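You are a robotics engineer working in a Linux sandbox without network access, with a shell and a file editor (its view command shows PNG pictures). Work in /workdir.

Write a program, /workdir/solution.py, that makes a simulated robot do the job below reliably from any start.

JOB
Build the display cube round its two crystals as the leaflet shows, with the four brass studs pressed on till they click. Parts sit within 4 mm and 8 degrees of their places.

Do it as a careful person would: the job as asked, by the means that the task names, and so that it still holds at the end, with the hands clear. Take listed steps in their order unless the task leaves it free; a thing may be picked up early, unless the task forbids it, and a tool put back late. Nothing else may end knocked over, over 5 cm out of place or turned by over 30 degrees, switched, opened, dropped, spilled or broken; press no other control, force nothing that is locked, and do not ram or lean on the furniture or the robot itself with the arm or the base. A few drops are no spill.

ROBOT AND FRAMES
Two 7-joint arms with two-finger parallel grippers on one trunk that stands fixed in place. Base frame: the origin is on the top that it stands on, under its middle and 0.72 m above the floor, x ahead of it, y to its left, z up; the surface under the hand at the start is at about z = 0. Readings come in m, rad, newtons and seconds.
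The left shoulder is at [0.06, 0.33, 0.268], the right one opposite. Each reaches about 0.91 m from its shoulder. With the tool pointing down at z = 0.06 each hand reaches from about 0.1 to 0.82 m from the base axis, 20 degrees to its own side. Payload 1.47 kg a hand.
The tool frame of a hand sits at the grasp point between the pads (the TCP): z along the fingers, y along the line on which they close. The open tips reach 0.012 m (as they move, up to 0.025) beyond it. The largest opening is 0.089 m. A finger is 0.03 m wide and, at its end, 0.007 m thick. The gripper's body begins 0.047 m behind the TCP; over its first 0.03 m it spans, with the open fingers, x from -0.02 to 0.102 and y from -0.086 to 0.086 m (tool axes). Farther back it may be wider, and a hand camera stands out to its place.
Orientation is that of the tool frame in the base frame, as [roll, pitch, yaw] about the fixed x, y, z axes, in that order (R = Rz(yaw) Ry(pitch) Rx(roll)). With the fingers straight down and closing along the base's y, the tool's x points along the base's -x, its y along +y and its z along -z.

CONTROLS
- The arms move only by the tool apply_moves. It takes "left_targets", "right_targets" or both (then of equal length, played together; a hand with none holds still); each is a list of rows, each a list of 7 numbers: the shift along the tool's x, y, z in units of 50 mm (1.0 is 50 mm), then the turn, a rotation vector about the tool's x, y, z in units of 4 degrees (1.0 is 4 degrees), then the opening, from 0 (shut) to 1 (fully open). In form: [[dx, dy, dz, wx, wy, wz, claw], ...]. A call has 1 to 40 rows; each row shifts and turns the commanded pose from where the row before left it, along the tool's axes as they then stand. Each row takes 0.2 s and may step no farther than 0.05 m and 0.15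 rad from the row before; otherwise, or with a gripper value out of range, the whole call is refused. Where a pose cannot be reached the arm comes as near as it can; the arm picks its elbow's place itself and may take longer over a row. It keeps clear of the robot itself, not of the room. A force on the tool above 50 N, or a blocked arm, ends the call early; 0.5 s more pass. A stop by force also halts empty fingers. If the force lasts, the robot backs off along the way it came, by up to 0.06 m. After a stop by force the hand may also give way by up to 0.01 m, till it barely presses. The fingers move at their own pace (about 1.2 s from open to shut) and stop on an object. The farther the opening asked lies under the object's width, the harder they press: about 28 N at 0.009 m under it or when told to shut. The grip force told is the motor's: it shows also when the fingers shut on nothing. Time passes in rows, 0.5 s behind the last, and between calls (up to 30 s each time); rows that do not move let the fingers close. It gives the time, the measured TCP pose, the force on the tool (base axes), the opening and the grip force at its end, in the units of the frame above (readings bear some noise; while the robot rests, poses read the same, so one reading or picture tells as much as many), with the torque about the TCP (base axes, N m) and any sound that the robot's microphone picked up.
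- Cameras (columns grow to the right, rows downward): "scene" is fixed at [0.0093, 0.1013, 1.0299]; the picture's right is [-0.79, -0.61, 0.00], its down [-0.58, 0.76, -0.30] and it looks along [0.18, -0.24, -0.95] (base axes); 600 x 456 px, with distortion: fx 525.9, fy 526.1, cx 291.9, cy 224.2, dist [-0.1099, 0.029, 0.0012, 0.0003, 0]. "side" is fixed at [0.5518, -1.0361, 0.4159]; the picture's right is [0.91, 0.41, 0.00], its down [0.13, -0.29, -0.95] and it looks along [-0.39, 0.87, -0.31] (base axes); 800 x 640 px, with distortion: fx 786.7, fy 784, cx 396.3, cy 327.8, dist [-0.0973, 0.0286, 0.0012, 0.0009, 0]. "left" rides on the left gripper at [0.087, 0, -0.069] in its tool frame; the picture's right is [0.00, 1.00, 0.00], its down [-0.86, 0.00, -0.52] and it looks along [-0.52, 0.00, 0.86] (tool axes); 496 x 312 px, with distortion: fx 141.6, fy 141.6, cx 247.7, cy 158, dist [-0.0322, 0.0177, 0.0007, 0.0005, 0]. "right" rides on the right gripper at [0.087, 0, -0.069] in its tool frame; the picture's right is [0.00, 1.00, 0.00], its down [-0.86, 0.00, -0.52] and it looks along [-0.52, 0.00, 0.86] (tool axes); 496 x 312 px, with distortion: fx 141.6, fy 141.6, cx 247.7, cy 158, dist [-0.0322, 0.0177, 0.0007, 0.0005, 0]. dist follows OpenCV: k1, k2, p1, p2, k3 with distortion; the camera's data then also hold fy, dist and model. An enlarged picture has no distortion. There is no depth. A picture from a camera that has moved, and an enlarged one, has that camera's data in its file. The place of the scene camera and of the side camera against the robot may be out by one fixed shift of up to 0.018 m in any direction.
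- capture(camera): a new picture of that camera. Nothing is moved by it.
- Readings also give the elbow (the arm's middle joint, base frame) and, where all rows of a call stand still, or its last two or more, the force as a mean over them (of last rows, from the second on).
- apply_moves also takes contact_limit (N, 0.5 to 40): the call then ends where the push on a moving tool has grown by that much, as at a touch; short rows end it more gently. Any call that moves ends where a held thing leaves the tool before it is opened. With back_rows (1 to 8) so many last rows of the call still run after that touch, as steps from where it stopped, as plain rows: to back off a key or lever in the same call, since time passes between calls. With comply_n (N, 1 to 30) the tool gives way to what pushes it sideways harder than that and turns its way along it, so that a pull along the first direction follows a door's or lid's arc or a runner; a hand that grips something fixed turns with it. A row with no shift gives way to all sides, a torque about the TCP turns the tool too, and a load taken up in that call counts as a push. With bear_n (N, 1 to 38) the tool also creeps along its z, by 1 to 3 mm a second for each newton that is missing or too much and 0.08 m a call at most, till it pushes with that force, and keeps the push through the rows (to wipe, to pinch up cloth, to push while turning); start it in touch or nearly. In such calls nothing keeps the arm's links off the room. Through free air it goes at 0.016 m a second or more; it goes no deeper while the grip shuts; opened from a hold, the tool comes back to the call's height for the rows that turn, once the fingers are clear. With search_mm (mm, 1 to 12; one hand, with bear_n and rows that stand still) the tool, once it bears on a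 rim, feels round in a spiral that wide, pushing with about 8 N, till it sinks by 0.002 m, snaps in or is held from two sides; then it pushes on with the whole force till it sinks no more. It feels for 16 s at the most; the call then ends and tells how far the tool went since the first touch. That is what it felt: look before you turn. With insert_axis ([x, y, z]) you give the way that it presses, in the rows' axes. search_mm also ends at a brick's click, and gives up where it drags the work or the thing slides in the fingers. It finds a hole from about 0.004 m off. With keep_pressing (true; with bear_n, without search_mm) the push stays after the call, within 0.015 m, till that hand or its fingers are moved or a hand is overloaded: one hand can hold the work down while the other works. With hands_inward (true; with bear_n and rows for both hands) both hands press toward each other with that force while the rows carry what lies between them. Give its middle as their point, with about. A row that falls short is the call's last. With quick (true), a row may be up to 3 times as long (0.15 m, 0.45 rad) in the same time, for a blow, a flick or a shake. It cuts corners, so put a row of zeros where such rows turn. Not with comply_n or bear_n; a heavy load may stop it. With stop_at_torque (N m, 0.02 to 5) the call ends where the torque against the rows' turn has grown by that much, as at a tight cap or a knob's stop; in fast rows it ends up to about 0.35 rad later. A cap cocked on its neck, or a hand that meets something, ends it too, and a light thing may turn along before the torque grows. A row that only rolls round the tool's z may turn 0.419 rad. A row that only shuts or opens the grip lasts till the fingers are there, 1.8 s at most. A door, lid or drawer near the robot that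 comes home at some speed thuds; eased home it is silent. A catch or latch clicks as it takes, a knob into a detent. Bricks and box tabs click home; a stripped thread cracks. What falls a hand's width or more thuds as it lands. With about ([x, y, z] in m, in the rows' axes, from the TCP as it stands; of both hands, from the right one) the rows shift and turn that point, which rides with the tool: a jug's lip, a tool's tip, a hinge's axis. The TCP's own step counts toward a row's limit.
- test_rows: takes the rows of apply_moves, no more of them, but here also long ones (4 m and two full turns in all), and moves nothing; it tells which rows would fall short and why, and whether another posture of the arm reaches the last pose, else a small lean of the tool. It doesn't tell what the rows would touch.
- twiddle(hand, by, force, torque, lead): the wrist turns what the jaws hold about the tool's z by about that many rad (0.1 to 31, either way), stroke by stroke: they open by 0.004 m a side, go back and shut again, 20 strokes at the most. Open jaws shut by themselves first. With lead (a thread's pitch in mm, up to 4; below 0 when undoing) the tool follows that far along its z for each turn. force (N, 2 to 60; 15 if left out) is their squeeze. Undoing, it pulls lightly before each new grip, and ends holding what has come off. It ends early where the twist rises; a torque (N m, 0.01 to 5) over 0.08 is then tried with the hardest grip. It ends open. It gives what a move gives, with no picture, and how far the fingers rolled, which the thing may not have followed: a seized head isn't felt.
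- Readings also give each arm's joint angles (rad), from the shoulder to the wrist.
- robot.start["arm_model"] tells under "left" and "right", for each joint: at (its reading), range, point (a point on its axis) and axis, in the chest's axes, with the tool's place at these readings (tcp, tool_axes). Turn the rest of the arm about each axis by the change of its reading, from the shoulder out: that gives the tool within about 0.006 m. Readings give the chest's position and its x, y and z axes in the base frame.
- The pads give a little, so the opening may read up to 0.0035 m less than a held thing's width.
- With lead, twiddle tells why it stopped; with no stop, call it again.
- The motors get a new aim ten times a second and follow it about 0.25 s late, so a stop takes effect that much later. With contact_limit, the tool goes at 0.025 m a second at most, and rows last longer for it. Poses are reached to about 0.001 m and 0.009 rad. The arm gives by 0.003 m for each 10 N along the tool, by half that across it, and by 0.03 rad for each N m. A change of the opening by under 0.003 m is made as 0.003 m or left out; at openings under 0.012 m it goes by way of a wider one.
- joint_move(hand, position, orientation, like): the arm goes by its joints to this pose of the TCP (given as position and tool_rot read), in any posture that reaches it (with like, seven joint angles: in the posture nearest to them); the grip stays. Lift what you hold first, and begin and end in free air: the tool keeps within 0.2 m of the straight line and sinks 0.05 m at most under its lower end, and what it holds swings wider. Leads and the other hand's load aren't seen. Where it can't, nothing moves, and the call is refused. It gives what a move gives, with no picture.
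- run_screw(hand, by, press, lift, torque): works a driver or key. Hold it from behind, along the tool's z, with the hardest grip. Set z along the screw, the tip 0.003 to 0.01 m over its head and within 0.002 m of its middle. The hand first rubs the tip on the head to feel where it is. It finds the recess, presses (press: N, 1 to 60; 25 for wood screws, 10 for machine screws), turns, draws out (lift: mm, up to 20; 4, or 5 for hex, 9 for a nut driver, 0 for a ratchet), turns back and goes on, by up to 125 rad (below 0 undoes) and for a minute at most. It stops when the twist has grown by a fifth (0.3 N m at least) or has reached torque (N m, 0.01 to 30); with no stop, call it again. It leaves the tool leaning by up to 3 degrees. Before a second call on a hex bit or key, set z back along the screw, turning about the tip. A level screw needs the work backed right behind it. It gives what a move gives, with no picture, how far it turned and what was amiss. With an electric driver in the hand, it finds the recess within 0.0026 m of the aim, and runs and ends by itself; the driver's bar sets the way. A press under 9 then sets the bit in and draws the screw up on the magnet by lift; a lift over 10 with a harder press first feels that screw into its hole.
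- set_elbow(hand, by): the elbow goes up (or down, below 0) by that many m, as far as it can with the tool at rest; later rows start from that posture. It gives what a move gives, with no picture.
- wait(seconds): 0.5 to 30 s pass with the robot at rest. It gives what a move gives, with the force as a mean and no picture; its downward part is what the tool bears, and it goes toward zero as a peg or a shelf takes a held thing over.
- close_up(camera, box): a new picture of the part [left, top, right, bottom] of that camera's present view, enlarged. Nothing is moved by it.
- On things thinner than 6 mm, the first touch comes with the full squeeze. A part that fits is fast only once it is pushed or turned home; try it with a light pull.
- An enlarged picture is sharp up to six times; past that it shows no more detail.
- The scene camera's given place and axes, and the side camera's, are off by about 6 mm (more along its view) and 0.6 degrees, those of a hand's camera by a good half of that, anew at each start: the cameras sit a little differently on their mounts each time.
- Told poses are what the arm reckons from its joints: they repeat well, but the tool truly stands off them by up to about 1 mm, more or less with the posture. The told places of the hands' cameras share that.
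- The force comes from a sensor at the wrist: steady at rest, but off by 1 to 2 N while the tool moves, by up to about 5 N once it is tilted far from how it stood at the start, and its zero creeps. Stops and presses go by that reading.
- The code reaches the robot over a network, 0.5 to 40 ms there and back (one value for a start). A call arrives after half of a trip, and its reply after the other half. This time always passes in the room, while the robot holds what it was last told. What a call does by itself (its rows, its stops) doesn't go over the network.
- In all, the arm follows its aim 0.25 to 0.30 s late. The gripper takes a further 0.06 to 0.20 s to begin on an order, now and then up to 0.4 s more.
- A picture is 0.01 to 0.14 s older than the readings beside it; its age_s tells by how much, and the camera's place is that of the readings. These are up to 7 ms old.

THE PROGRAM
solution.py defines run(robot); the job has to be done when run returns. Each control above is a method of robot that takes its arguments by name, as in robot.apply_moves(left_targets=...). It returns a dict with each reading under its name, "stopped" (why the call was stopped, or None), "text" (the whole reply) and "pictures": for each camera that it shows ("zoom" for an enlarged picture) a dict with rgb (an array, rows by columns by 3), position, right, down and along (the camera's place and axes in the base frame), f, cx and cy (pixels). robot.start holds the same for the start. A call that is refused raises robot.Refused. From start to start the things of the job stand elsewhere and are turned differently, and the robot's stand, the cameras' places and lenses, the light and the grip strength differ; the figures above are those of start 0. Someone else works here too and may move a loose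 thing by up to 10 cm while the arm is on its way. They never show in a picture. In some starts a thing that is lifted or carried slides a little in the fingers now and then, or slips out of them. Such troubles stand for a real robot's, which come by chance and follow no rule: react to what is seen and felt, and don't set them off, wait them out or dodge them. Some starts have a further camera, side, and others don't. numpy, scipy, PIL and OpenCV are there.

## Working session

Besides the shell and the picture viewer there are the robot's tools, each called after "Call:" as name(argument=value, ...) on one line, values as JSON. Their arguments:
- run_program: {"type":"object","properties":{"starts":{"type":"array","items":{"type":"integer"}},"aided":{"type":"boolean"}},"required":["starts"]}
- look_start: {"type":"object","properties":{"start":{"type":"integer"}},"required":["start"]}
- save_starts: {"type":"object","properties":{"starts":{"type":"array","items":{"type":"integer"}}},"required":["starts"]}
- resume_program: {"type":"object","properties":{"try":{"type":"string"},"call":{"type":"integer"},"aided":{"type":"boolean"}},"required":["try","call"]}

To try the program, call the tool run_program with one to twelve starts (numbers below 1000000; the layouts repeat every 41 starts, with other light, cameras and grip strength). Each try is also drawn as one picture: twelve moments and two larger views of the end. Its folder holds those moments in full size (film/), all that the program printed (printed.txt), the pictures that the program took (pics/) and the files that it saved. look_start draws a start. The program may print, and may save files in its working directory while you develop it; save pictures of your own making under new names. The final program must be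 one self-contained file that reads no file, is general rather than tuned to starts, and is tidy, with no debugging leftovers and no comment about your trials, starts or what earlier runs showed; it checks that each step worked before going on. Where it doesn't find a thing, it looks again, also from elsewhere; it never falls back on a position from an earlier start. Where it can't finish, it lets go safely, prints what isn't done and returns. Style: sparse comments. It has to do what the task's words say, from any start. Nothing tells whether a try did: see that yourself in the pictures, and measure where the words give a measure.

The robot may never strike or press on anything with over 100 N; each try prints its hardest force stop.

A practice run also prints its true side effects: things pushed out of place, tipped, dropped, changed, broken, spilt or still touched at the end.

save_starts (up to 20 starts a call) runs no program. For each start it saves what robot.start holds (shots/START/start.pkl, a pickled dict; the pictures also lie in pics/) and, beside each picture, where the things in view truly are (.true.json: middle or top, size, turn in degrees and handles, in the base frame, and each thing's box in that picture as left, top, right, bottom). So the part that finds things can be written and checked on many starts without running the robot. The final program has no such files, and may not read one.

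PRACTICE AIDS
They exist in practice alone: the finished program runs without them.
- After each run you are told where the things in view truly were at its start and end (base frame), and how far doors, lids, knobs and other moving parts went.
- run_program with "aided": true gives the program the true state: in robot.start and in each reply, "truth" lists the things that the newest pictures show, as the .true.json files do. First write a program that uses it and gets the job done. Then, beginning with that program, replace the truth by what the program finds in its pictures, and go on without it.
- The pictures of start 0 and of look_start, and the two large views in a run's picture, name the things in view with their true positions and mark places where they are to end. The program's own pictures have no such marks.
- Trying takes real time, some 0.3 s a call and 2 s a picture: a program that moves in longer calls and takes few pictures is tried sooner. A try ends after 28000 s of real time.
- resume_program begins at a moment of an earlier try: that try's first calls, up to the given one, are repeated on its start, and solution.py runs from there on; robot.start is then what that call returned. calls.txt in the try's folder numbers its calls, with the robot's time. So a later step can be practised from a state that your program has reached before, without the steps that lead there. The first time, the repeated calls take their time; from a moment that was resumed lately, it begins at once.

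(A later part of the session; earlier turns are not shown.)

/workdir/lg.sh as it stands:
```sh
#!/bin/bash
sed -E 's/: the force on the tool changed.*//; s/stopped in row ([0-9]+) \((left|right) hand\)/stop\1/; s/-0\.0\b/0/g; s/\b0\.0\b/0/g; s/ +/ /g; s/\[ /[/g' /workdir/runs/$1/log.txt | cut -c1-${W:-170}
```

```bash
cd /workdir && cat src/hh_find.py src/g_see.py
```

```text
# ---------------------------------------------------------------- looking round

BIG, PANES, SMALL = (PLINTH, RACK, TOP), (MIRROR, SIDE), (TALL, SQUAT, STUD, CLIP)
KIT = BIG + PANES + SMALL


class Finder(Mover):
    tours = -1

    def look(self, view, table=None):
        return Look(view, self.blinds(view), table)

    def first_look(self):
        """Finds the leaflet, which marks out the work place."""
        looks = [self.look(View(self.robot.start["pictures"][a.name], a)) for a in self.arms]
        looks.append(self.look(View(self.robot.start["pictures"]["scene"])))
        ahead = norm((GRID[..., :2] - [.3, 0]) / [.4, .8]) < 1
        plinth = scan(PLINTH, looks, ahead, 1)[0][1]
        found = [sweep(SHEET.shape, [look.view for look in looks], pose, (.1, .03), .01, np.radians(range(-8, 9, 2)))
                 for _, pose in scan(SHEET, looks, ahead & (norm(GRID - plinth[:3, 3]) < .6), 3)]
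        self.parts.append(Part(SHEET, max(found, key=lambda f: f[0])[1]))

    def in_view(self, view, cells, posture=None):
        """Which of these places on the table the camera shows well."""
        eye = view.T[:3, 3]
        seen = view.inside(view.pixels(cells), 8) & (norm(cells - eye) < 1.6 * eye[2])
        seen &= in_sight(view, cells, self.blinds(view, posture) + [0, 0, 0, .012])
        for part in self.parts:
            if part.kind.height > .06 and not self.holder(part):
                seen &= ~part.kind.shape.bulk.hides(put(inv(part.pose), cells), put(inv(part.pose), eye))
        return seen

    def next_outlook(self, cells, wanted, used):
        """The arm and posture whose camera shows most of what is wanted, from a place not used yet."""
        sheet, best = self.the(SHEET).pose @ flat(*vec(.045, .04) * [0, 1, -1][self.tours % 3]), (0.0, None, None)
        for arm in self.arms:
            spots = [put(sheet, [x, y, .38]) for x in np.arange(-.3, .5, .13) for y in (-.24, -.36, -.48, -.6)]
            spots = [p for p in spots if .18 < norm(p[:2] - arm.kin.shoulder[:2]) < .56
                     and all(norm(p - eye) > .05 for eye in used)]
            turns = [down(yaw_of(sheet) + k * np.pi / 2, .8) for k in range(4)]
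            goals = [frame(p - R @ arm.eye[:3, 3], R) for p in spots for R in turns]
            tried = set()
            for i, q, cost in self.space(arm, .02).postures(goals, arm.q):
                if i not in tried:
                    tried.add(i)
                    gain = wanted @ self.in_view(arm.camera_at(goals[i]), cells, q) / (1.5 + cost)
                    best = max(best, (gain, arm, q), key=lambda b: b[0])
        return best[1:]

    def look_round(self, near=None):
        """Pictures of the work place from one outlook after another: the whole view and its enlarged parts."""
        x, y = np.meshgrid(np.arange(-.42, .56, .025), np.arange(-.68, -.04, .025))
        cells = put(self.the(SHEET).pose, np.c_[x.ravel(), y.ravel(), np.full(x.size, .005)])
        cells = cells[np.min([distance(b, cells) for b in self.stand + self.the(SHEET).blocks()], 0) > 0]
        wanted, used = np.where(cells[:, 0] > -.02, 1.0, .2), []
        if near is not None:
            wanted *= np.where(norm(cells[:, :2] - near[:2]) < .14, 1, .03)
        for arm in self.arms:
            self.rise(arm)
        self.tours += 1
        for _ in range(9):
            arm, posture = self.next_outlook(cells, wanted, used)
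            if arm is None:
                return
            used.append(put(arm.kin.fk(posture), arm.eye[:3, 3]))
            try:
                self.travel(arm, posture)
            except NoWay:
                continue
            whole = self.look(arm.view())
            seen = self.in_view(whole.view, cells)
            uv, size, tiles = whole.view.pixels(cells), whole.view.size * .36, []
            least = .02 * (wanted @ seen)
            for corner in np.stack(np.meshgrid(*[[0, .32, .64]] * 2), -1).reshape(-1, 2) * whole.view.size:
                inside = seen & ((uv > corner + 2) & (uv < corner + size - 2)).all(1)
                if wanted @ inside > least:
                    tiles.append(self.look(arm.view([*map(float, corner), *map(float, corner + size)]), whole.table))
            around = whole.view.pixels(round_about(np.vstack([cells, cells + .03 * UP]), .015))
            wanted[seen] *= np.where(whole.view.inside(around).reshape(8, -1).all(0), .15, .7)[seen]
            log("outlook", arm.name, mm(whole.view.T), len(tiles), (wanted > .5).sum(), arm.reply["time"])  # DEBUG
            yield whole, tiles

    def work_zone(self, points):
        x, y, _ = np.moveaxis(put(inv(self.the(SHEET).pose), points), -1, 0)
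        return (x > -.5) & (x < .58) & (y > -.75) & (y < .06) & (points[..., 0] > -.09)

    def spot_big(self, kind, whole, tiles):
        views = [tile.view for tile in tiles]
        turns = [a + b for a in (-6, -3, 0, 3, 6) for b in range(0, 360, {PLINTH: 180, RACK: 90, TOP: 360}[kind])]
        last = [(.5, p.pose) for p in self.lost if p.kind is kind]
        for score, pose in scan(kind, [whole], self.work_zone(GRID), 2) + last:
            if score > .25:
                seen = align(kind, views, pose, .036, .004, turns)
                yield seen._replace(merit=seen.merit * np.sqrt(score))

    def spot_panes(self, rack, tiles):
        """The panes that stand in the slots of a rack at this pose."""
        for kind, slot in zip((MIRROR, SIDE, SIDE), SLOTS):
            seen = align(kind, [tile.view for tile in tiles], rack @ slot, .01, .002, (-2, 0, 2))
            if seen.merit > .2:
                yield seen._replace(pose=rack @ slot)

    def spot_small(self, tile):
        view = tile.view
        bare = view.open & (tile.fine(self.work_zone(tile.ground)) > .5)
        for part in self.parts:
            if part.placed or part.kind.base not in SMALL:
                bare &= ~silhouette(view, part.kind.shape.bodies, part.pose, .003)
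        for kind, blob, middle in tile.blobs(bare):
            at = view.on_level(middle, .55 * kind.height)[0]
            seen = align(kind, [view], flat(*at[:2]), .008, .001, [0] if kind.round else range(0, 180, 10))
            shape = silhouette(view, kind.shape.solids, seen.pose)
            if shape.any() and bare[shape].mean() > .75 and blob[shape].mean() > .22:
                yield seen._replace(merit=seen.merit * shape[blob].mean() ** 2)

    def spot_fallen(self, kind, tile):
        """Where this kind may lie, any way up: on the table or on one of the big parts."""
        view = tile.view
        for under in [None] + [p for p in self.parts if p.kind in BIG and not self.holder(p)]:
            if under is None:
                z, bare = 0.0, tile.fine(self.work_zone(tile.ground)) > .5
                covers = [(p.kind.shape.bodies, p.pose) for p in self.parts]
            else:
                z = under.at[2] + SURFACE[under.kind]
                bare = silhouette(view, [brick(*under.kind.body[0][:2], 0, .015)], moved(under.pose, SURFACE[under.kind] * UP))
                covers = [([s for s in p.kind.shape.solids if s.rings[..., 2].max() > SURFACE.get(p.kind, 0)], p.pose)
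                          for p in self.parts]
            for solids, pose in covers:
                bare &= ~silhouette(view, solids, pose, .002)
            bare &= view.open
            for tint, blob, middle in tile.blobs(bare, z) if bare.sum() > 400 else ():
                if tint is kind or {tint, kind} == {STUD, SQUAT}:
                    for form in kind.forms:
                        at = view.on_level(middle, z + form.height / 2)[0]
                        seen = align(form, [view], flat(*at[:2], 0, z), .008, .002)
                        shape = silhouette(view, form.shape.solids, seen.pose)
                        yield seen._replace(merit=seen.merit * shape[blob].mean() * min(4 * blob[shape].mean(), 1))

    def screens(self, without=None):
        return [(s, p.pose) for p in self.parts if p.placed and p is not without for s in p.kind.shape.solids] + [
            (s, a.T @ a.load.pose) for a in self.arms if a.load and a.load.part is not without
            for s in a.load.part.kind.shape.solids]

    def close_views(self, kind, pose):
        """Enlarged pictures, from two sides, of where such a part may be."""
        points = round_about(put(pose, kind.shape.corners), .025)
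        at, back = points.mean(0), .075 + max(kind.radius, kind.height / 2)
        goals = [frame(at - R @ vec(0, 0, back + rise), R) for rise in (0, .05, .11, .17)
                 for tilt in (.1, .45, -.2) for R in [down(yaw, tilt) for yaw in self.yaws(None)]]
        views, screens = [], self.screens()
        for arm in sorted(self.builders, key=lambda a: norm(a.T[:3, 3] - at)):
            eyes = np.array([put(goal, arm.eye[:3, 3]) for goal in goals])
            usable = np.array([not any(s.hides(put(inv(T), [at]), put(inv(T), eye)) for s, T in screens) for eye in eyes])
            space = Space(arm, self.obstacles(), MAX_GAP, margin=.012, other=self.resting(arm.other))
            while len(views) < 2:
                for view in views:
                    usable &= norm(unit(eyes - at) - unit(view.T[:3, 3] - at)) > .55
                found = [(cost + .012 * i, q) for i, q, cost in space.postures(goals, arm.q) if usable[i]]
                if not found:
                    break
                self.make_room(arm)
                arm.grip(MAX_GAP)
                self.travel(arm, min(found, key=lambda f: f[0])[1])
                views.append(arm.zoom(points))
        return views

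    def examine(self, kind, pose):
        """Looks closely for a part that rests near pose, any way up; tells whether it is there."""
        views, screens = self.close_views(kind, pose), self.screens()
        if not views:
            return False
        if kind is TOP:
            found = [align(TOP, views, moved(pose, rise * UP), .03, .003, range(-20, 21, 2), screens) for rise in (0, .007, .014)]
            start = max(found, key=lambda s: s.merit).pose
            pose, quality = fit(TOP.shape, views, start, (.004, .004, .004, .08, .08, .04), (.006, .004, .002, .001), screens)
            found = [Sighting(quality - .2, TOP, pose)]
        else:
            found = [align_in_each(form, views, pose, None if kind in SMALL else [0], screens) for form in kind.forms]
        merit, form, pose = max(found, key=lambda s: s.merit * (1 if s.kind.lean else .75))
        log("  examine", kind.name, [(round(np.degrees(s.kind.lean)), round(float(s.merit), 2)) for s in found], mm(pose), terr(form, pose))  # DEBUG
        [snap("examine " + kind.name, view, (form.shape, pose)) for view in views]  # DEBUG
        there = merit > .3 and all(norm(pose[:3, 3] - p.at) > .012 for p in self.every(kind))
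        self.parts += [Part(form, pose)] * int(there)
        return there

    def search(self, kind, outlooks):
        """Examines each spot where the pictures may show such a small part, till none is missing."""
        tried = [p.at for p in self.parts if p.kind.base in SMALL]
        for _, tiles in outlooks:
            keep("look_%d" % max(a.reply["time"] for a in self.arms), [_, *tiles])  # DEBUG
            for merit, form, pose in sorted((s for t in tiles for s in self.spot_fallen(kind, t)), key=lambda s: -s.merit):
                if merit > .2 and all(norm(pose[:3, 3] - at) > .016 for at in tried):
                    log("  guess", round(merit, 2), round(np.degrees(form.lean)), mm(pose), terr(form, pose))  # DEBUG
                    tried.append(pose[:3, 3])
                    if self.examine(kind, pose) and not self.missing([kind]):
                        return

    def missing(self, kinds):
        return [kind for kind in kinds if len(self.every(kind)) < kind.count]

    def adopt(self, sightings, least):
        """Takes the best sightings for parts, as long as they are short of the kit and stand free."""
        for merit, kind, pose in sorted(sightings, key=lambda s: -s.merit):
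            log("   seen", kind.name, round(merit, 2), mm(pose)) if merit > .12 and self.lost and kind is self.lost[0].kind else 0  # DEBUG
            rivals = [p for p in self.parts if (p.kind.base in SMALL) == (kind in SMALL)]
            gaps = [.04 if kind not in SMALL else .028 if p.kind is kind else .018 for p in rivals]
            free = all(norm(pose[:3, 3] - p.at) > gap for p, gap in zip(rivals, gaps))
            if merit > least and free and self.missing([kind]):
                self.parts.append(Part(kind, pose))

    def renew_rack(self, outlooks):
        """Finds the rack together with the panes that are still in it."""
        out = sum(p.placed or self.holder(p) is not None for p in self.parts if p.kind in PANES)
        found = []
        for whole, tiles in outlooks:
            for rack in self.spot_big(RACK, whole, tiles):
                panes = list(self.spot_panes(rack.pose, tiles))
                found += [(rack.merit + sum(p.merit for p in panes), [rack, *panes])] * (len(panes) + out == len(SLOTS))
        if found:
            self.parts = [p for p in self.parts if p.placed or self.holder(p) or p.kind not in (RACK, *PANES)]
            self.parts += [Part(s.kind, s.pose) for s in max(found, key=lambda f: f[0])[1]]

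    def recognise(self, outlooks, fresh):
        """Adds the missing parts that these pictures show."""
        self.adopt([s for kind in self.missing((PLINTH, TOP)) for o in fresh for s in self.spot_big(kind, *o)], .18)
        if self.missing(PANES):
            self.renew_rack(fresh)
        if self.missing(SMALL) and not self.missing(BIG):
            self.adopt([s for _, tiles in outlooks for tile in tiles for s in self.spot_small(tile)], .28)

    def survey(self, kinds, tour, outlooks):
        """Goes on with the tour, keeping its pictures, till all parts of these kinds are found; tells whether they are."""
        while self.missing(kinds) and (outlook := next(tour, None)):
            outlooks.append(outlook)
            keep("look_%d" % self.arms[0].other.reply["time"] + "_%d" % self.arms[0].reply["time"], [outlook[0], *outlook[1]]) if self.lost or len(outlooks) > 4 else 0  # DEBUG
            self.recognise(outlooks, [outlook])
        return not self.missing(kinds)

    def review(self, outlooks):
        """Goes through the pictures again, now that the cameras' mounts are known."""
        sheet, known = self.the(SHEET), self.parts
        views = [tile.view for _, tiles in outlooks for tile in tiles]
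        pose, quality = fit(SHEET.shape, views, sheet.pose, (.01, .01, 1e-5, 1e-5, 1e-5, .02), (.015, .01, .006))
        log("leaflet", mm(sheet.pose), mm(pose), quality)  # DEBUG
        sheet.pose = pose if quality > .5 else sheet.pose
        self.parts = [sheet, self.the(PLINTH)]
        self.recognise(outlooks, outlooks)
        if self.missing(BIG + PANES):
            self.parts = [p for p in known if p.kind not in SMALL]
            self.recognise(outlooks, [])

    def look_for(self, kind, near=None):
        for near in (near, near, None):
            if kind in SMALL:
                self.search(kind, self.look_round(near))
            else:
                self.survey([kind], self.look_round(near), [])
            if not self.missing([kind]):
                return
        raise Trouble(f"can't find the {kind.name}")

    def find_again(self, hints):
        """Finds the first of the lost parts, trying these poses before looking round."""
        part, kind = self.lost[0], self.lost[0].kind.base
        self.parts = [p for p in self.parts if p is not part]
        for arm in self.arms:
            self.rise(arm)
        if not any(self.examine(kind, pose) for pose in hints):
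            self.look_for(kind, part.at)
        if kind is PLINTH:
            found = self.the(PLINTH)
            self.parts[self.parts.index(found)] = part
            self.shift(part, found.pose)
        del self.lost[0]

    def prepare(self):
        self.first_look()
        for _ in range(4):
            self.parts, self.builders = [self.the(SHEET)], []
            tour, outlooks = self.look_round(), []
            if not self.survey(BIG + PANES, tour, outlooks):
                continue
            log("surveyed", *[p.kind.name[:2] + terr(p.kind, p.pose)[:-3] for p in self.parts])  # DEBUG
            try:
                for arm in self.arms:
                    self.calibrate(arm)
            except (Lost, NoWay) as trouble:
                log("LOST", trouble)  # DEBUG
                continue
            self.review(outlooks)
            self.survey(SMALL, tour, outlooks)
            for kind in self.missing(SMALL):
                self.search(kind, outlooks)
            log("reviewed", *[p.kind.name[:2] + terr(p.kind, p.pose)[:-3] for p in self.parts])  # DEBUG
            return
        raise Trouble("the plinth, the rack and the panes can't all be made out")


# ---------------------------------------------------------------- finding things in pictures

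CELL = .005
GRID = np.stack(np.meshgrid(np.arange(-.25, 1.0, CELL), np.arange(-1.0, 1.0, CELL), [0.0]), -1)[:, :, 0]
SURFACE = {PLINTH: FLOOR, RACK: RACK_FLOOR, TOP: GLASS}
TABLE = vec(.06, -.15, 4.7)
TINTS = {  # red, blue and brightness against the table's, and their spreads
    PLINTH: ((-.1, .17, -.6), (.07, .08, .45)), RACK: ((.16, -.22, .3), (.07, .11, .45)),
    TOP: ((-.17, .11, .3), (.06, .07, .45)), SHEET: ((-.075, .11, .28), (.04, .05, .3))}


def hidden(eye, points, balls):
    """Which points lie behind any of the balls, seen from eye."""
    rays, centres = (points - eye).astype(np.float32), (balls[:, :3] - eye).astype(np.float32)
    along = unit(rays) @ centres.T
    aside = (centres ** 2).sum(1) - along ** 2
    return ((along > 0) & (along < norm(rays)[:, None] + balls[:, 3]) & (aside < balls[:, 3] ** 2)).any(1)


def in_sight(view, points, balls):
    eye = view.T[:3, 3]
    seen = ~hidden(eye, points, balls)
    for solid, T in gripper_screens(view):
        seen &= ~solid.hides(put(inv(T), points), put(inv(T), eye))
    return seen


def silhouette(view, solids, pose, margin=0.0):
    mask = np.zeros(view.rgb.shape[:2], np.uint8)
    for solid in solids:
        points = round_about(put(pose, solid.rings.reshape(-1, 3)), margin)
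        if (put(inv(view.T), points)[:, 2] > .01).all():
            cv2.fillConvexPoly(mask, cv2.convexHull(view.pixels(points).round().astype(np.int32)), 1)
    return mask > 0


class Look:
    """A picture, where the robot leaves it open, and its colours against the table's."""

    def __init__(self, view, balls, table=None):
        self.view = view
        uv = np.stack(np.meshgrid(*[np.arange(1.5, n, 4) for n in view.size]), -1)
        self.ground = view.on_level(uv, 0.0).reshape(*uv.shape[:2], 3)
        seen = in_sight(view, self.ground.reshape(-1, 3), balls).reshape(uv.shape[:2])
        view.open = self.fine(cv2.erode(seen.astype(np.float32), np.ones((3, 3)))) > .5
        tone = np.dstack([*view.chroma(), np.log(cv2.GaussianBlur(view.layer("bright"), (0, 0), .7) + 14)])
        if table is None:
            samples = self.coarse(tone)[seen & (norm((self.ground[..., :2] - [.22, 0]) / [.24, .6]) < 1)]
            table = np.median(np.vstack([samples, TABLE]), 0)
            for width in (.07, .05, .04):
                alike = samples[norm(samples[:, :2] - table[:2]) < width]
                table = np.median(alike, 0) if len(alike) > 20 else table
        self.table, self.tone = table, (tone - table).astype(np.float32)

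    def fine(self, image):
        return cv2.resize(image.astype(np.float32), self.view.rgb.shape[1::-1])

    def coarse(self, image):
        return cv2.resize(image.astype(np.float32), self.ground.shape[1::-1], interpolation=cv2.INTER_AREA)

    def likeness(self, centre, spread):
        return np.exp(-.25 * (((self.tone - centre) / spread) ** 2).sum(-1) ** 1.5).astype(np.float32)

    def from_above(self, image, z):
        uv = self.view.pixels(GRID + z * UP).astype(np.float32)
        return cv2.remap(image * self.view.open, uv[..., 0], uv[..., 1], cv2.INTER_LINEAR)

    def blobs(self, bare, z=0.0):
        """Patches of a bare surface at height z that differ in colour from what is round them: kind, pixels, middle."""
        tone, share, table = self.coarse(self.tone), self.coarse(bare), np.median(self.tone[bare], 0) if z else 0
        for spread in (3, 1.5, 1):
            weight = share * np.exp(-norm((tone - table) / vec(.04, .05, .25) / spread) ** 2 / 2) + 1e-6
            table = cv2.GaussianBlur(tone * weight[..., None], (0, 0), 5) / cv2.GaussianBlur(weight, (0, 0), 5)[..., None]
        red, blue, bright = np.moveaxis(cv2.GaussianBlur(self.tone - self.fine(table), (0, 0), 1), -1, 0)
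        tints = {TALL: (blue > .3) & (red > .08), STUD: red - blue > .22,
                 CLIP: (blue - red > .11 - np.maximum(bright - .2, 0) / 3) & (np.abs(blue + red - .1) < .16) & (bright > -.35)}
        for kind, tint in tints.items():
            tint = cv2.morphologyEx((tint & bare).astype(np.uint8), cv2.MORPH_CLOSE, np.ones((3, 3)))
            _, labels, stats, middles = cv2.connectedComponentsWithStats(tint)
            depths = put(inv(self.view.T), self.view.on_level(middles, z + .012))[:, 2]
            areas = stats[:, cv2.CC_STAT_AREA] * (depths / self.view.f[0]) ** 2
            for k in np.flatnonzero((areas[1:] > 6e-5) & (areas[1:] < 3e-3)) + 1:
                yield SQUAT if kind is STUD and areas[k] > 6.5e-4 else kind, labels == k, middles[k]


def patches(kind):
    """Level oblongs (z, size x, size y, middle y, weight) that show the kind's colour, or the table round it."""
    if kind is SHEET:
        found = [(0, .42, .04, -.12, -1.5)]
        for z in (.02, .06, .11, .18):
            y = put(LEAFLET, [0, z / LEAFLET[2, 1], 0])[1]
            found += [(z, .42, .025, y, 2), (z, .5, .025, y, -1)]
        return found
    x, y, *_ = kind.body[0]
    return [(SURFACE[kind], *patch) for patch in ((x, y, 0, 2), (x + .05, y + .05, 0, -1))]


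def scan(kind, looks, allowed, count=4):
    """The poses on the table at which the pictures show most of the kind's colour and least round it."""
    shapes = patches(kind)
    evidence = [look.likeness(*TINTS[kind]) - look.likeness(0, (.045, .055, .5)) for look in looks]
    maps = {}
    for z in {s[0] for s in shapes}:
        seen = sum(look.from_above(np.ones_like(e), z) for look, e in zip(looks, evidence))
        maps[z] = sum(look.from_above(e, z) for look, e in zip(looks, evidence)) / np.maximum(seen, 1)
    reach = int((kind.radius + .05) / CELL)
    cells = np.stack(np.meshgrid(*[np.arange(-reach, reach + 1) * CELL] * 2), -1)
    yaws = np.radians(np.arange(-165, -14, 5) if kind is SHEET else np.arange(0, 180, 5))
    scores = []
    for yaw in yaws:
        local = cells @ rz(yaw)[:2, :2]
        kernels = {z: sum(w * (np.abs(local - [0, y]) < vec(sx, sy) / 2).all(-1)
                          for level, sx, sy, y, w in shapes if level == z).astype(np.float32) for z in maps}
        scores.append(sum(cv2.filter2D(maps[z], -1, k, borderType=cv2.BORDER_CONSTANT) for z, k in kernels.items())
                      / sum(np.abs(k).sum() for k in kernels.values()))
    best, turn = np.where(allowed, np.max(scores, 0), -1), np.argmax(scores, 0)
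    found = []
    for _ in range(count):
        k = np.unravel_index(best.argmax(), best.shape)
        found.append((best[k], flat(*GRID[k][:2], yaws[turn[k]])))
        best[norm(GRID - GRID[k]) < .05] = -1
    return found


Sighting = namedtuple("Sighting", "merit kind pose")


def align(kind, views, pose, reach, step, turns=None, screens=()):
    """Seeks a part near pose by its edges; turns are in degrees, and all round if left out."""
    if turns is None:
        turns = [0] if kind.round else np.arange(0, 360, min(80 * step / kind.radius, 15))
    score, pose = sweep(kind.shape, views, pose, reach, step, np.radians(turns), screens)
    give = (2 * step, 2 * step, 1e-5, 1e-5, 1e-5, 1e-5 if kind.round else .06)
    windows = (.001 + 1.2 * step, .0008 + .7 * step, .001 + .5 * step)
    pose, quality = fit(kind.shape, views, pose, give, windows, screens)
    return Sighting(score * quality, kind, pose)


def align_in_each(kind, views, pose, turns, screens):
    """As align, for close views that may be a little at odds with each other."""
    pose = align(kind, views, pose, .015, min(.001 + .03 * kind.radius, .002), turns, screens).pose
    found = []
    for ends, turns in [(0, (-12, 0, 12)), (np.pi, (-12, 0, 12))] if kind.lean and not kind.round else [(0, [0])]:
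        each = [align(kind, [view], pose @ flat(0, 0, ends), .003, .001, turns, screens) for view in views]
        found.append(Sighting(np.mean([s.merit for s in each]), kind, between(each[0].pose, each[-1].pose, .5)))
    return max(found, key=lambda s: s.merit)


def seek_plinth(view, pose):
    """The plinth's pose as told by a camera whose mount may be well off, in depth too; and the fit's quality."""
    best = pose, 0.0
    for rise in (0, .005, -.005, .01, -.01, .015, -.015):
        _, start = sweep(PLINTH.shape, [view], moved(pose, rise * UP), .024, .003, np.radians([-4, 0, 4]))
        found = fit(PLINTH.shape, [view], start, (.01, .01, .006, .01, .01, .05), (.006, .004, .003, .002, .001))
        best = max(best, found, key=lambda f: f[1])
        if best[1] > .85:
            break
    return best


def slide_between(shape, pose, before, after):
    """How far a held part has sunk between two pictures from the hand, and how alike they then are."""
    fingers = silhouette(before, [solid for solid, _ in gripper_screens(before)[1:]], before.tool, .0008)
    v, u = 2 * np.array(np.nonzero((silhouette(before, shape.solids, pose, .0008) & ~fingers)[::2, ::2]))
    if len(v) < 50:
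        return 0.0, 0.0
    eye, rays = before.T[:3, 3], before.rays(np.c_[u, v])
    depth = np.min([solid.depths(put(inv(pose), eye), rays @ pose[:3, :3]) for solid in shape.solids], 0)
    hit = depth < 1
    u, v, points = u[hit], v[hit], eye + rays[hit] * depth[hit, None]
    old, new = (np.sqrt(norm(view.slopes("any", 1.5)[1])) for view in (before, after))
    slides, alike = np.arange(-.004, .0201, .00025), []
    for slide in slides:
        x, y = before.pixels(points - slide * UP).round().clip(0, before.size - 1).astype(int).T
        alike.append(np.corrcoef(old[v, u], new[y, x])[0, 1])
    best = np.argmax(np.nan_to_num(alike) - 5 * np.abs(slides))
    return slides[best], alike[best]
```

```bash
cd /workdir && ls runs | tail -20; echo; W=190 ./lg.sh 029_start76 | grep -v -E "REFUSED|SWING" | tail -32; echo; W=190 ./lg.sh 029_start62 | grep -v -E "REFUSED|SWING" | grep -n -A28 "pick tall" | head -60
```

```text
026_start24
026_start4
027_start1
027_start17
027_start19
027_start24
027_start28
027_start7
028_start41
028_start53
028_start56
028_start59
028_start62
028_start76
029_start62
029_start66
029_start71
029_start73
029_start76
029_start77

 sight clip [387.7 -500.9 0 | 0 0 29.0] off [1.3 -1.2 0 | 0 0 -1.0] 0.67 0.73 TRUE[0.2 -0.2 0. ] t0
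 gap 0.0129 [0.3 -0.3 -0.3] [0.3 0.4 -0.3 | 0.1 -0.1 0] None
 grip [0.1 -0.4 0 | 0 0 0] 0.73 TRUE[-0.2 0.2 0. ] t0
 lifted 0.0129 [0. -0.1 -0.9] None
 measure plinth [1.3 1.0 0 | 0 0 0] 0.86 TRUE[-0.1 -0.5 0. ] t0
 load 1.3 0.68 0.0129 TRUE[1. 2.2 0.5] t1
 load 1.3 0.67 0.0129 TRUE[0.1 2. 0.5] t1
 measure side pane [76.2 0 18.0 | 0 0.1 -0.2] 0.88 TRUE[1.6 0.1 0.5] t0
 at [0.2 -0.5 5.5 | 0.1 -0.1 0.1] [-1.2 -0.6 0.8] 0.0129
 load 1.3 0.65 0.0129 TRUE[0.8 2.6 0.4] t1
 at [0.2 -0.5 5.5 | 0.1 -0.1 0.1] [-1.2 -0.6 0.8] 0.0129
 bear [-0.4 -0.3 6.1] [-0.1 -0.1 0.5]
 bear [-0.3 -1.1 4.2] [-0.6 -0.1 0.4]
 bear [-0.5 -0. 2.9] [-2.5 -0.7 3.4]
 bear [-1.1 0.2 2.3] [-1.2 -0.6 4.4]
 bear [-1.1 0.2 2.3] [-1. -0.5 4.3]
 bear [-1.1 -0.1 2.3] [-0.6 -0.5 4.8]
 bear [0.2 0.4 2.2] [-1.6 -0.1 6.9]
 bear [-0. 0.7 2.1] [-0.4 0.1 8.2]
 at [-0.2 -1.3 -0.9 | 0 0.1 0] [-0.1 -0.4 6.8] 0.0129
 at [-0.2 -1.3 -0.9 | 0 0.1 0] [-0.1 -0.4 6.8] 0.0129
 at [-0.2 -1.3 -0.9 | 0 0.1 0] [-0.1 -0.4 6.8] 0.0129
 at [-0.2 -1.3 -0.9 | 0 0.1 0] [-0.1 -0.4 6.8] 0.0129
 measure clip [74.0 -31.9 118.0 | 0 0.1 -0.9] 0.8 TRUE[1.1 1. -0. ] t1
shove clip right [148.5 -325.4 0 | 0 0 70.8] [168.8 -292.8 26.0 | -180.0 -63.0 -170.0] [168.8 -374.7 26.0 | -180.0 -63.0 -170.0]
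 shoved [169.3 -369.2 25.8 | -179.9 -63.0 -169.9] [0.8 0.5 -2.1] None
LOST the clip is not where it was
 TRUTH clip [((0.134, -0.358, 0.015), 0), ((0.23, 0.028, 0.133), 0), ((0.231, -0.125, 0.133), 1), ((0.293, 0.028, 0.133), 0)]
 examine clip [(0, 0.04), (90, 0.03), (90, 0.04)] [140.7 -374.4 0 | 0 0 -67.6] TRUE[-17.7 0. 5. ] t0
outlook right [345.2 -437.8 376.2 | -165.2 0.5 89.5] 4 17 600.4
 guess 0.26 0 [135.1 -355.7 0 | 0 0 -146.8] TRUE[2.2 1.3 -0. ] t0
 examine clip [(0, 0.82), (90, 0.25), (90, 0.24)] [135.2 -356.5 0 | 0 0 35.1] TRUE[-1.9 -0.6 -0. ] t0

25:pick tall crystal 0 left 0 0.0285 0.016 [] 82.2
26- sight tall crystal [448.6 -194.2 0 | 0 0 0] off [-1.9 0.6 0 | 0 0 0] 0.45 0.85 TRUE[0.4 -0.8 0. ] t0
27- gap 0.0283 [0.2 0.6 0.5] [0 0.3 0.3 | 0 0.2 0] None
28- grip [0.1 0.5 0 | 0 0 0] 0.22 TRUE[0. -0.1 -0. ] t0
29- lifted 0.0279 [0.2 -0.1 -0.6] None
30- measure plinth [-0.1 -0.1 0 | 0 0 0.3] 0.97 TRUE[0.3 0.2 -0. ] t0
31- load 0.3 0.56 0.0279 TRUE[0.7 1.3 0. ] t0
32- DROPPED tall crystal [190.9 -128.5 126.3 | -179.9 -0.1 161.1] stop2: the held thing left the tool; the commanded pose is now the measured one
33-LOST the tall crystal is not where it was
34- TRUTH tall crystal [((0.189, -0.172, 0.032), 100)]
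35- examine tall crystal [(0, 0), (86, 0.03), (96, 0.04)] [188.5 -147.7 18.0 | 0 0 -92.2] TRUE[24.3 1.4 -1. ] t100
36-outlook right [277.8 -365.3 380.8 | -165.2 0.2 0.1] 3 5 129.0
37- guess 0.27 96 [187.0 -169.8 18.0 | 0 0 88.8] TRUE[-2.2 -2.1 -1. ] t100
38- examine tall crystal [(0, 0.02), (86, 0.18), (96, 0.33)] [188.1 -169.5 18.0 | 0 0 89.9] TRUE[-2.5 -0.9 -1. ] t100
```

```bash
cd /workdir && ls runs/029_start62 runs/029_start62/film | head -60; cat sh1.py; cat mc.py; cat off2.py
```

```text
runs/029_start62:
calls.txt
film
film.png
log.txt
look_129.pkl
pics
printed.txt
s001.pkl
s001_cal.jpg
s002.pkl
s002_cal.jpg
s003.pkl
s003_cal.jpg
s004.pkl
s004_cal.jpg
s005.pkl
s005_cal.jpg
s006.pkl
s006_cal.jpg
s007.pkl
s007_cal.jpg
s008.pkl
s008_cal.jpg
s009.pkl
s009_cal.jpg
s010.pkl
s010_cal.jpg
s011.pkl
s011_cal.jpg
s012.pkl
s012_cal.jpg
s013.pkl
s013_cal.jpg
s014.pkl
s014_cal.jpg
s015.pkl
s015_cal.jpg
s016.pkl
s016_sight_tall_crystal.jpg
s017.pkl
s017_grip_tall_crystal.jpg
s018.pkl
s018_measure_plinth.jpg
s019.pkl
s019_load_tall_crystal.jpg
s020.pkl
s020_examine_tall_crystal.jpg
s021.pkl
s021_examine_tall_crystal.jpg
s022.pkl
s022_examine_tall_crystal.jpg
s023.pkl
s023_examine_tall_crystal.jpg
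solution.py

runs/029_start62/film:
00_0s.png
01_17s.png
02_33s.png
from off import *
def built(s,n):
    b=bench(s,Job)
    for a in b.arms: a.q=b.resting(a)
    for k,T in places(b)[:n]:
        p=min([p for p in b.every(k) if not p.placed],key=lambda p:norm(p.at-T[:3,3])); p.pose,p.placed=T,True
    return b
def attempt(b,p,target):
    out=[]
    for _ in range(4):
        t0=time.time()
        try:
            r=b.turn_plan(p) if p.kind.lean else b.plan([p],target); out.append('OK %.0fs'%(time.time()-t0)); break
        except OutOfReach:
            t1=time.time(); st=b.shove_plan(p)
            if not st: out.append('NOSHOVE'); break
            arm,_,start,stop,end=st; h=unit(end-p.at)
            out.append('shove %s %s tilt %.2f y.h %.2f (%.0f+%.0fs)'%(arm.name[0],((end-p.at)[:2]*1e3).round(),np.arccos(-start[2,2]),start[:3,1]@h,t1-t0,time.time()-t1)); p.pose=moved(p.pose,end-p.at)
    return out
if __name__=='__main__':
    b=built(35,8); p=min(b.every(CLIP),key=lambda p:norm(p.at[:2]-[.15,-.327])); p.placed=False; print(p.at, attempt(b,p,places(b)[8][1]))
    b=built(21,5); p=min(b.every(CLIP),key=lambda p:norm(p.at[:2]-[.292,-.283])); p.kind=CLIP.forms[1]; p.pose=flat(.2775,-.2548,np.radians(-22)); print(attempt(b,p,None))
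    b=built(35,8); p=min(b.every(CLIP),key=lambda p:norm(p.at[:2]-[.15,-.327])); p.placed=False
    r=b.plan([p],places(b)[8][1]); print(r[1].grip,r[1].tilt,r[1].arm.name)
    st=b.shove_plan(p); print(st and (st[0].name,mm(st[2]),mm(st[3])))
from sh1 import *
rng=np.random.default_rng(int(sys.argv[1]))
for it in range(int(sys.argv[2])):
    s=int(rng.integers(40)); n=int(rng.choice([0,1,5,6,7,8,10,11,12,13])); b=built(s,n); kind,target=places(b)[n]
    p=[q for q in b.every(kind) if not q.placed][0]; p.kind=kind.forms[rng.integers(len(kind.forms))]
    while True:
        at=p.at+rng.uniform()*(target[:3,3]-p.at)*rng.integers(2)+rng.normal(0,.04,3); at[2]=.004
        if min(distance(o,at) for o in b.obstacles(p)+b.stand)>p.kind.radius*.8: break
    p.pose=flat(*at[:2],rng.uniform(0,6.28))
    r=attempt(b,p,target)
    print(s,n,kind.name,round(np.degrees(p.kind.lean)),at[:2].round(3),'rel',put(inv(b.the(PLINTH).pose),at)[:2].round(3),r,flush=True)
from off import *
if __name__=='__main__':
  for s in map(int,sys.argv[1:]):
    b=bench(s,Job); t0=time.time(); out=[]
    for a in b.arms: a.q=b.resting(a)
    ns=[len(b.stations(a)) for a in b.arms]; b.builders=[a for a,n in zip(b.arms,ns) if n>=4]; out.append(str(ns))
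    st=b.every(STUD)+b.every(CLIP); out.append('mingap %.0f'%(1e3*min(norm(p.at-q.at) for p in st for q in st if p is not q and p.kind is q.kind)))
    def pick(parts,plan):
        p,w,spot=plan(parts); out.append(f"<{p.kind.name[0]}{w.arm.name[0].upper()}{w.tilt}>"); p.pose=spot; return ()
    b.pick=pick; b.set_down=lambda:0
    try:
        while b.clear_site(): pass
    except Trouble as t: out.append('CLEARFAIL')
    for k,T in places(b):
        ps=sorted([p for p in b.every(k) if not p.placed],key=lambda p:norm(p.at-T[:3,3])); p=ps[0]
        try: p,w,spot=b.plan(ps,T); tag=('' if spot is None else '*')+('W' if w.opening>.08 else '')+('!' if w.opening-w.grip.width<.01 else '')+('p' if w.grip in k.spare_grips else '')
        except Trouble: w=None
        out.append(f"{k.name[0]}{tag}{w.arm.name[0].upper()}{w.tilt or ''}" if w else f"{k.name[:2]}:FAIL{p.at[:2].round(3)}")
        p.pose,p.placed=T,True
    print(s,' '.join(out),'%.0fs'%(time.time()-t0),flush=True)
```

View /workdir/runs/029_start62/s022_examine_tall_crystal.jpg

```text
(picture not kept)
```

View /workdir/runs/029_start62/film.png

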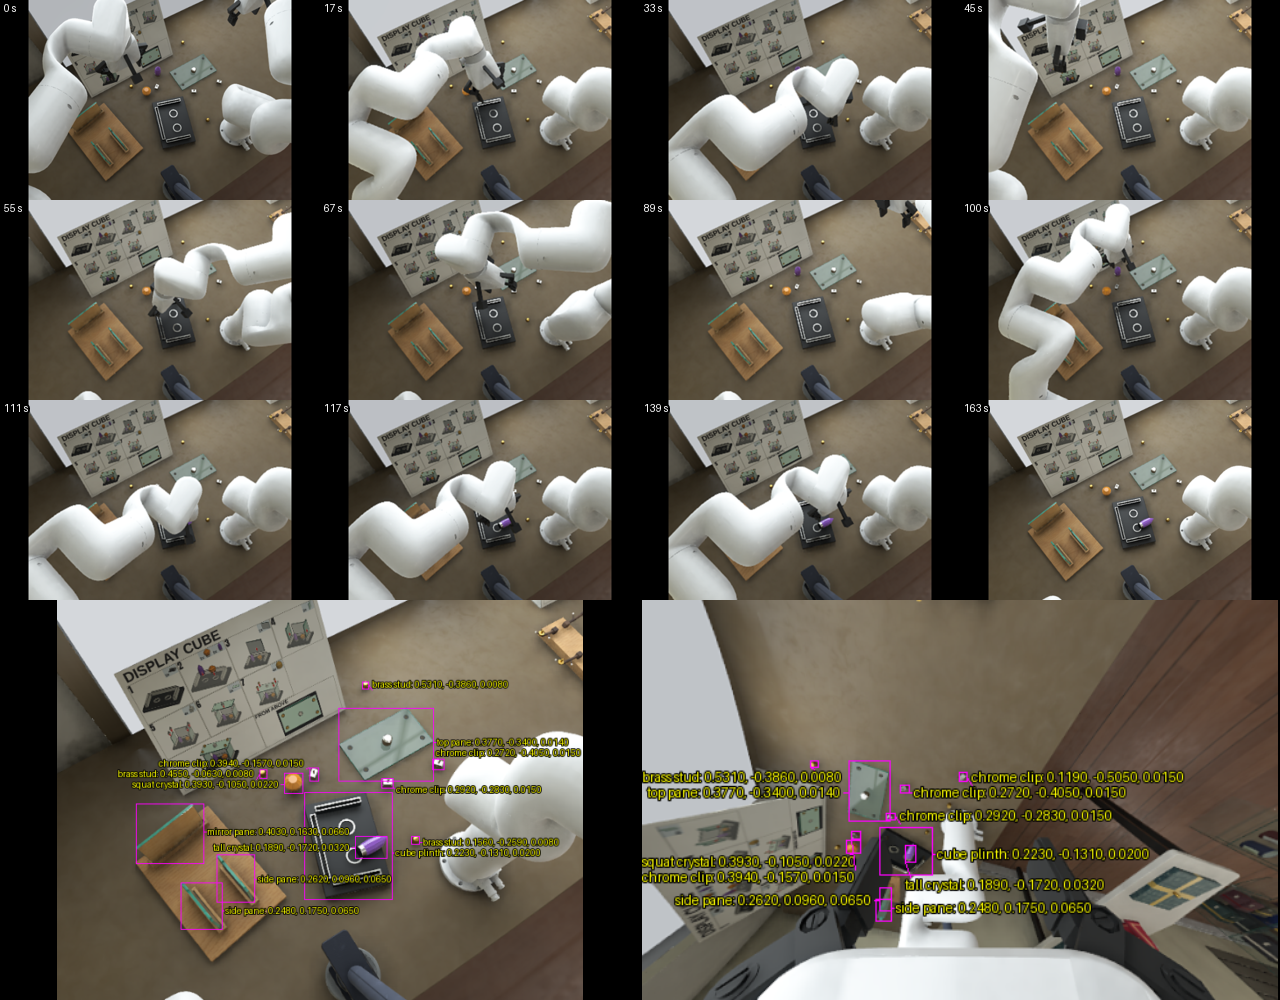

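```bash
cd /workdir && cat off.py; cat src/dbg.py; cat runs/029_start62/printed.txt | tail -5
```

```text
import time,sys
from dev import *
import lib
from lib import *
class R: pass
NAMES={'cube plinth':PLINTH,'tall crystal':TALL,'squat crystal':SQUAT,'mirror pane':MIRROR,'side pane':SIDE,'chrome clip':CLIP,'top pane':TOP,'brass stud':STUD,'display cube leaflet':SHEET,'pane holder':RACK}
def true_parts(th):
    P=[]
    for t in th:
        k=NAMES.get(t['name'])
        if k is None or any(p.kind is k and norm(p.at[:2]-t['centre'][:2])<.005 for p in P): continue
        P.append(Part(k,flat(*t['centre'][:2],np.radians(t['yaw'])+(np.pi/2 if k is MIRROR else 0),t['foot_top_z'][0])))
    g=lambda k:[p for p in P if p.kind is k]
    if not g(RACK):
        m=g(MIRROR)[0]; d=m.pose[:3,0]*np.sign(m.pose[:3,0]@(m.at-g(SIDE)[0].at)); c=m.at-.1*d
        P.append(Part(RACK,flat(c[0],c[1],np.arctan2(d[1],d[0])-np.pi/2)))
    return P
def bench(s,cls=None):
    r=R(); r.start=start(s); b=(cls or Bench)(r); b.parts=true_parts(truth(s)); b.builders=list(b.arms)
    if not b.the(SHEET): b.parts.append(Part(SHEET,flat(.596,round((b.the(RACK).at[1]*.5+b.the(TOP).at[1]*.5)-.02,1),-np.pi/2)))
    return b
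def places(b):
    P=b.the(PLINTH).pose
    o=[(TALL,flat(-RING_X,RING_Y,0,FLOOR)),(SQUAT,flat(RING_X,RING_Y,0,FLOOR)),(MIRROR,flat(0,BACK_Y,np.pi/2,FLOOR))]+[(SIDE,flat(x,0,0,FLOOR)) for x in(-SIDE_X,SIDE_X)]
    o+=[(CLIP,flat(x,y,0,.118)) for x in(-SIDE_X,SIDE_X) for y in(-TAB_Y,TAB_Y)]+[(TOP,flat(0,0,0,.134))]+[(STUD,flat(x,y,0,.139)) for x in(-SIDE_X,SIDE_X) for y in(-TAB_Y,TAB_Y)]
    return [(k,P@T) for k,T in o]
if __name__=='__main__':
  for s in map(int,sys.argv[1:]):
    b=bench(s,Job); t0=time.time(); out=[]
    for a in b.arms: a.q=b.resting(a)
    ns=[len(b.stations(a)) for a in b.arms]; b.builders=[a for a,n in zip(b.arms,ns) if n>=4]; out.append(str(ns))
    for k,T in places(b):
        ps=sorted([p for p in b.every(k) if not p.placed],key=lambda p:norm(p.at-T[:3,3])); p=ps[0]
        try: p,w,spot=b.plan(ps,T); tag=('' if spot is None else '*')+('W' if w.opening>.08 else '')+('!' if w.opening-w.grip.width<.01 else '')+('p' if w.grip in k.spare_grips else '')
        except Trouble: w=None
        out.append(f"{k.name[0]}{tag}{w.arm.name[0].upper()}{w.tilt or ''}" if w else f"{k.name[:2]}:FAIL{p.at[:2].round(3)}")
        p.pose,p.placed=T,True
    print(s,' '.join(out),'%.0fs'%(time.time()-t0),flush=True)
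def kept(run,s,n,b):
    arms={a.name:a for a in b.arms}; out=[]
    for d,hand,table in pickle.load(open(f'/workdir/runs/{run:03d}_start{s}/look{n}.pkl','rb')):
        v=View.__new__(View); v.__dict__.update(d); v.cache={}; v.arm=arms.get(hand); op=v.open
        l=Look(v,vec([0,0,9,0]),table); v.open=op; out.append(l)
    return out

np.set_printoptions(precision=4,suppress=True,linewidth=170)  # DEBUG
def log(*a):  # DEBUG
    with open('log.txt','a') as f: print(*a,file=f)  # DEBUG
TRUTH=[[]]  # DEBUG
class Spy:  # DEBUG
    def __init__(s,robot): s.robot=robot; s.note(robot.start)  # DEBUG
    def note(s,r):  # DEBUG
        th=r.get('truth',[]); th=[t for v in th.values() for t in v] if isinstance(th,dict) else th  # DEBUG
        TRUTH[0]=th+[dict(o,old=1) for o in TRUTH[0] if not any(t['name']==o['name'] and norm(vec(*t['centre'])-o['centre'])<.012 for t in th)][:40]; return r  # DEBUG
    def __getattr__(s,n): return getattr(s.robot,n)  # DEBUG
    def close_up(s,**k): return s.note(s.robot.close_up(**k))  # DEBUG
    def capture(s,**k): return s.note(s.robot.capture(**k))  # DEBUG
def tell(robot,name):  # DEBUG
    th=[t for c in ('scene','left','right') for t in robot.capture(camera=c).get('truth',[]) if t['name']==TN.get(name,name)]  # DEBUG
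    log('  TRUTH',name,sorted({(tuple(t['centre']),t['tilt']) for t in th}))  # DEBUG
TN={'plinth':'cube plinth','mirror':'mirror pane','clip':'chrome clip','stud':'brass stud','rack':'pane holder'}  # DEBUG
def terr(kind,pose):  # DEBUG
    c=put(pose,[0,0,kind.height/2 if kind.name!='plinth' else .02]); T=[t for t in TRUTH[0] if t['name']==TN.get(kind.name,kind.name)]  # DEBUG
    if not T: return ''  # DEBUG
    t=min(T,key=lambda t:norm(t['centre']-c)); return '%s%s t%d'%('OLD' if 'old' in t else 'TRUE',np.round((t['centre']-c)@pose[:3,:3]*1e3,1),t['tilt'])  # DEBUG
def mm(T): return '[%.1f %.1f %.1f | %.1f %.1f %.1f]'%(*(T[:3,3]*1e3),*np.degrees(Rotation.from_matrix(T[:3,:3]).as_euler('xyz')))  # DEBUG
SNAP=[0]  # DEBUG
def snap(name,view,*items):  # DEBUG
    import pickle  # DEBUG
    im=view.rgb[...,::-1].copy()  # DEBUG
    for shape,pose in items:  # DEBUG
        for p in shape.shown(view,pose)[1]: cv2.circle(im,tuple(int(x) for x in p*16),10,(0,0,255),-1,cv2.LINE_AA,4)  # DEBUG
    SNAP[0]+=1; cv2.putText(im,'%d %s'%(SNAP[0],name),(4,14),0,.5,(0,255,255),1); cv2.imwrite('s%03d_%s.jpg'%(SNAP[0],name.replace(' ','_')),im)  # DEBUG
    d={k:v for k,v in view.__dict__.items() if k not in('cache','arm')}; d['mount']=view.arm.mount.copy() if view.arm else None; d['hand']=view.arm.name if view.arm else None; d['poses']=[p for _,p in items]  # DEBUG
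    pickle.dump(d,open('s%03d.pkl'%SNAP[0],'wb'))  # DEBUG
def keep(name,looks):  # DEBUG
    import pickle  # DEBUG
    pickle.dump([({k:v for k,v in l.view.__dict__.items() if k not in('cache','arm')},l.view.arm and l.view.arm.name,l.table) for l in looks],open(name+'.pkl','wb'))  # DEBUG
stopped: no hand can take the tall crystal
not done: tall crystal, squat crystal, mirror, side pane, side pane, clip, clip, clip, clip, top pane, stud, stud, stud, stud
```

```bash
cd /workdir && for d in runs/0[12][0-9]_start*; do n=$(grep -c "^pick" $d/log.txt 2>/dev/null); [ -n "$n" ] && [ "$n" != 0 ] && echo "$(basename $d) picks $n | $(grep -E 'DROPPED' $d/log.txt | sed -E 's/ *DROPPED ([a-z ]+) \[([^|]*)\|[^]]*\] ?(.{0,20}).*/\1 [\2] \3;/' | tr '\n' ' ') | $(tail -1 $d/printed.txt | cut -c1-30)"; done
```

```text
012_start13 picks 14 |  | done
012_start2 picks 20 |   DROPPED [418.5 169.5 212.3 | -179.7 0.1 -94.3]   | done
012_start22 picks 16 |  | done
015_start0 picks 15 |  | not done: the right arm finds 
015_start3 picks 8 |  | not done: the clip doesn't go 
015_start4 picks 16 |  | done
015_start5 picks 7 |  | not done: the side pane doesn'
015_start6 picks 9 |  | not done: no hand can take the
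015_start8 picks 15 |  | not done: the right arm finds 
017_start2 picks 16 | clip [288.8 -227.1 180.5 ] stopped (left hand):;  | not done: clip, clip, clip, to
017_start3 picks 16 |  | the cube is built
017_start5 picks 18 |  | the cube is built
017_start8 picks 17 |  | the cube is built
018_start0 picks 24 |  | not done: stud, stud, stud
023_start6 picks 19 |  | the cube is built
023_start7 picks 2 | squat crystal [303.1 67.5 80.3 ] None;  | not done: squat crystal, mirro
024_start9 picks 15 |  | 
025_start10 picks 18 |  | the cube is built
025_start2 picks 19 | side pane [271.6 219.4 174.5 ] stopped in row 7 (ri;  | the cube is built
025_start7 picks 19 | squat crystal [421.8 169.3 97.3 ] stopped in row 5 (ri;  | not done: clip, clip, clip, cl
025_start9 picks 19 |  | the cube is built
026_start1 picks 15 |  | not done: stud
026_start24 picks 23 |  | not done: stud, stud, stud
026_start4 picks 29 |  | the cube is built
027_start1 picks 17 |  | the cube is built
027_start17 picks 17 | clip [438.9 411.4 92.5 ] stopped (left hand):;  | the cube is built
027_start19 picks 20 |  | the cube is built
027_start24 picks 28 | stud [445.9 279.9 74.1 ] stopped in row 5 (le;  | the cube is built
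027_start28 picks 18 | clip [419.3 176.0 88.4 ] stopped in row 6 (le; clip [182.1 -23.0 160.7 ] None;  | the cube is built
027_start7 picks 17 |  | the cube is built
028_start41 picks 29 |  | the cube is built
028_start53 picks 8 | side pane [314.6 334.3 354.6 ] stopped (left hand):;  | not done: side pane, clip, cli
028_start56 picks 25 |  | the cube is built
028_start59 picks 25 | clip [291.5 75.8 117.2 ] stopped (left hand):;  | the cube is built
028_start62 picks 8 | squat crystal [392.3 -104.0 97.6 ] stopped in row 6 (le; clip [291.9 -281.6 89.9 ] stopped in row 5 (le;  | not done: clip, clip, clip, cl
028_start76 picks 17 |  | not done: clip, top pane, stud
029_start62 picks 1 | tall crystal [190.9 -128.5 126.3 ] stopped in row 2 (le;  | not done: tall crystal, squat 
029_start66 picks 26 |  | the cube is built
029_start71 picks 22 | clip [199.9 -278.1 83.2 ] stopped in row 6 (le; top pane [428.7 -180.1 191.6 ] stopped (left hand):;  | the cube is built
029_start73 picks 17 |  | the cube is built
029_start76 picks 11 |  | not done: clip, top pane, stud
029_start77 picks 16 | clip [408.6 157.0 88.8 ] stopped in row 6 (le;  | the cube is built
```

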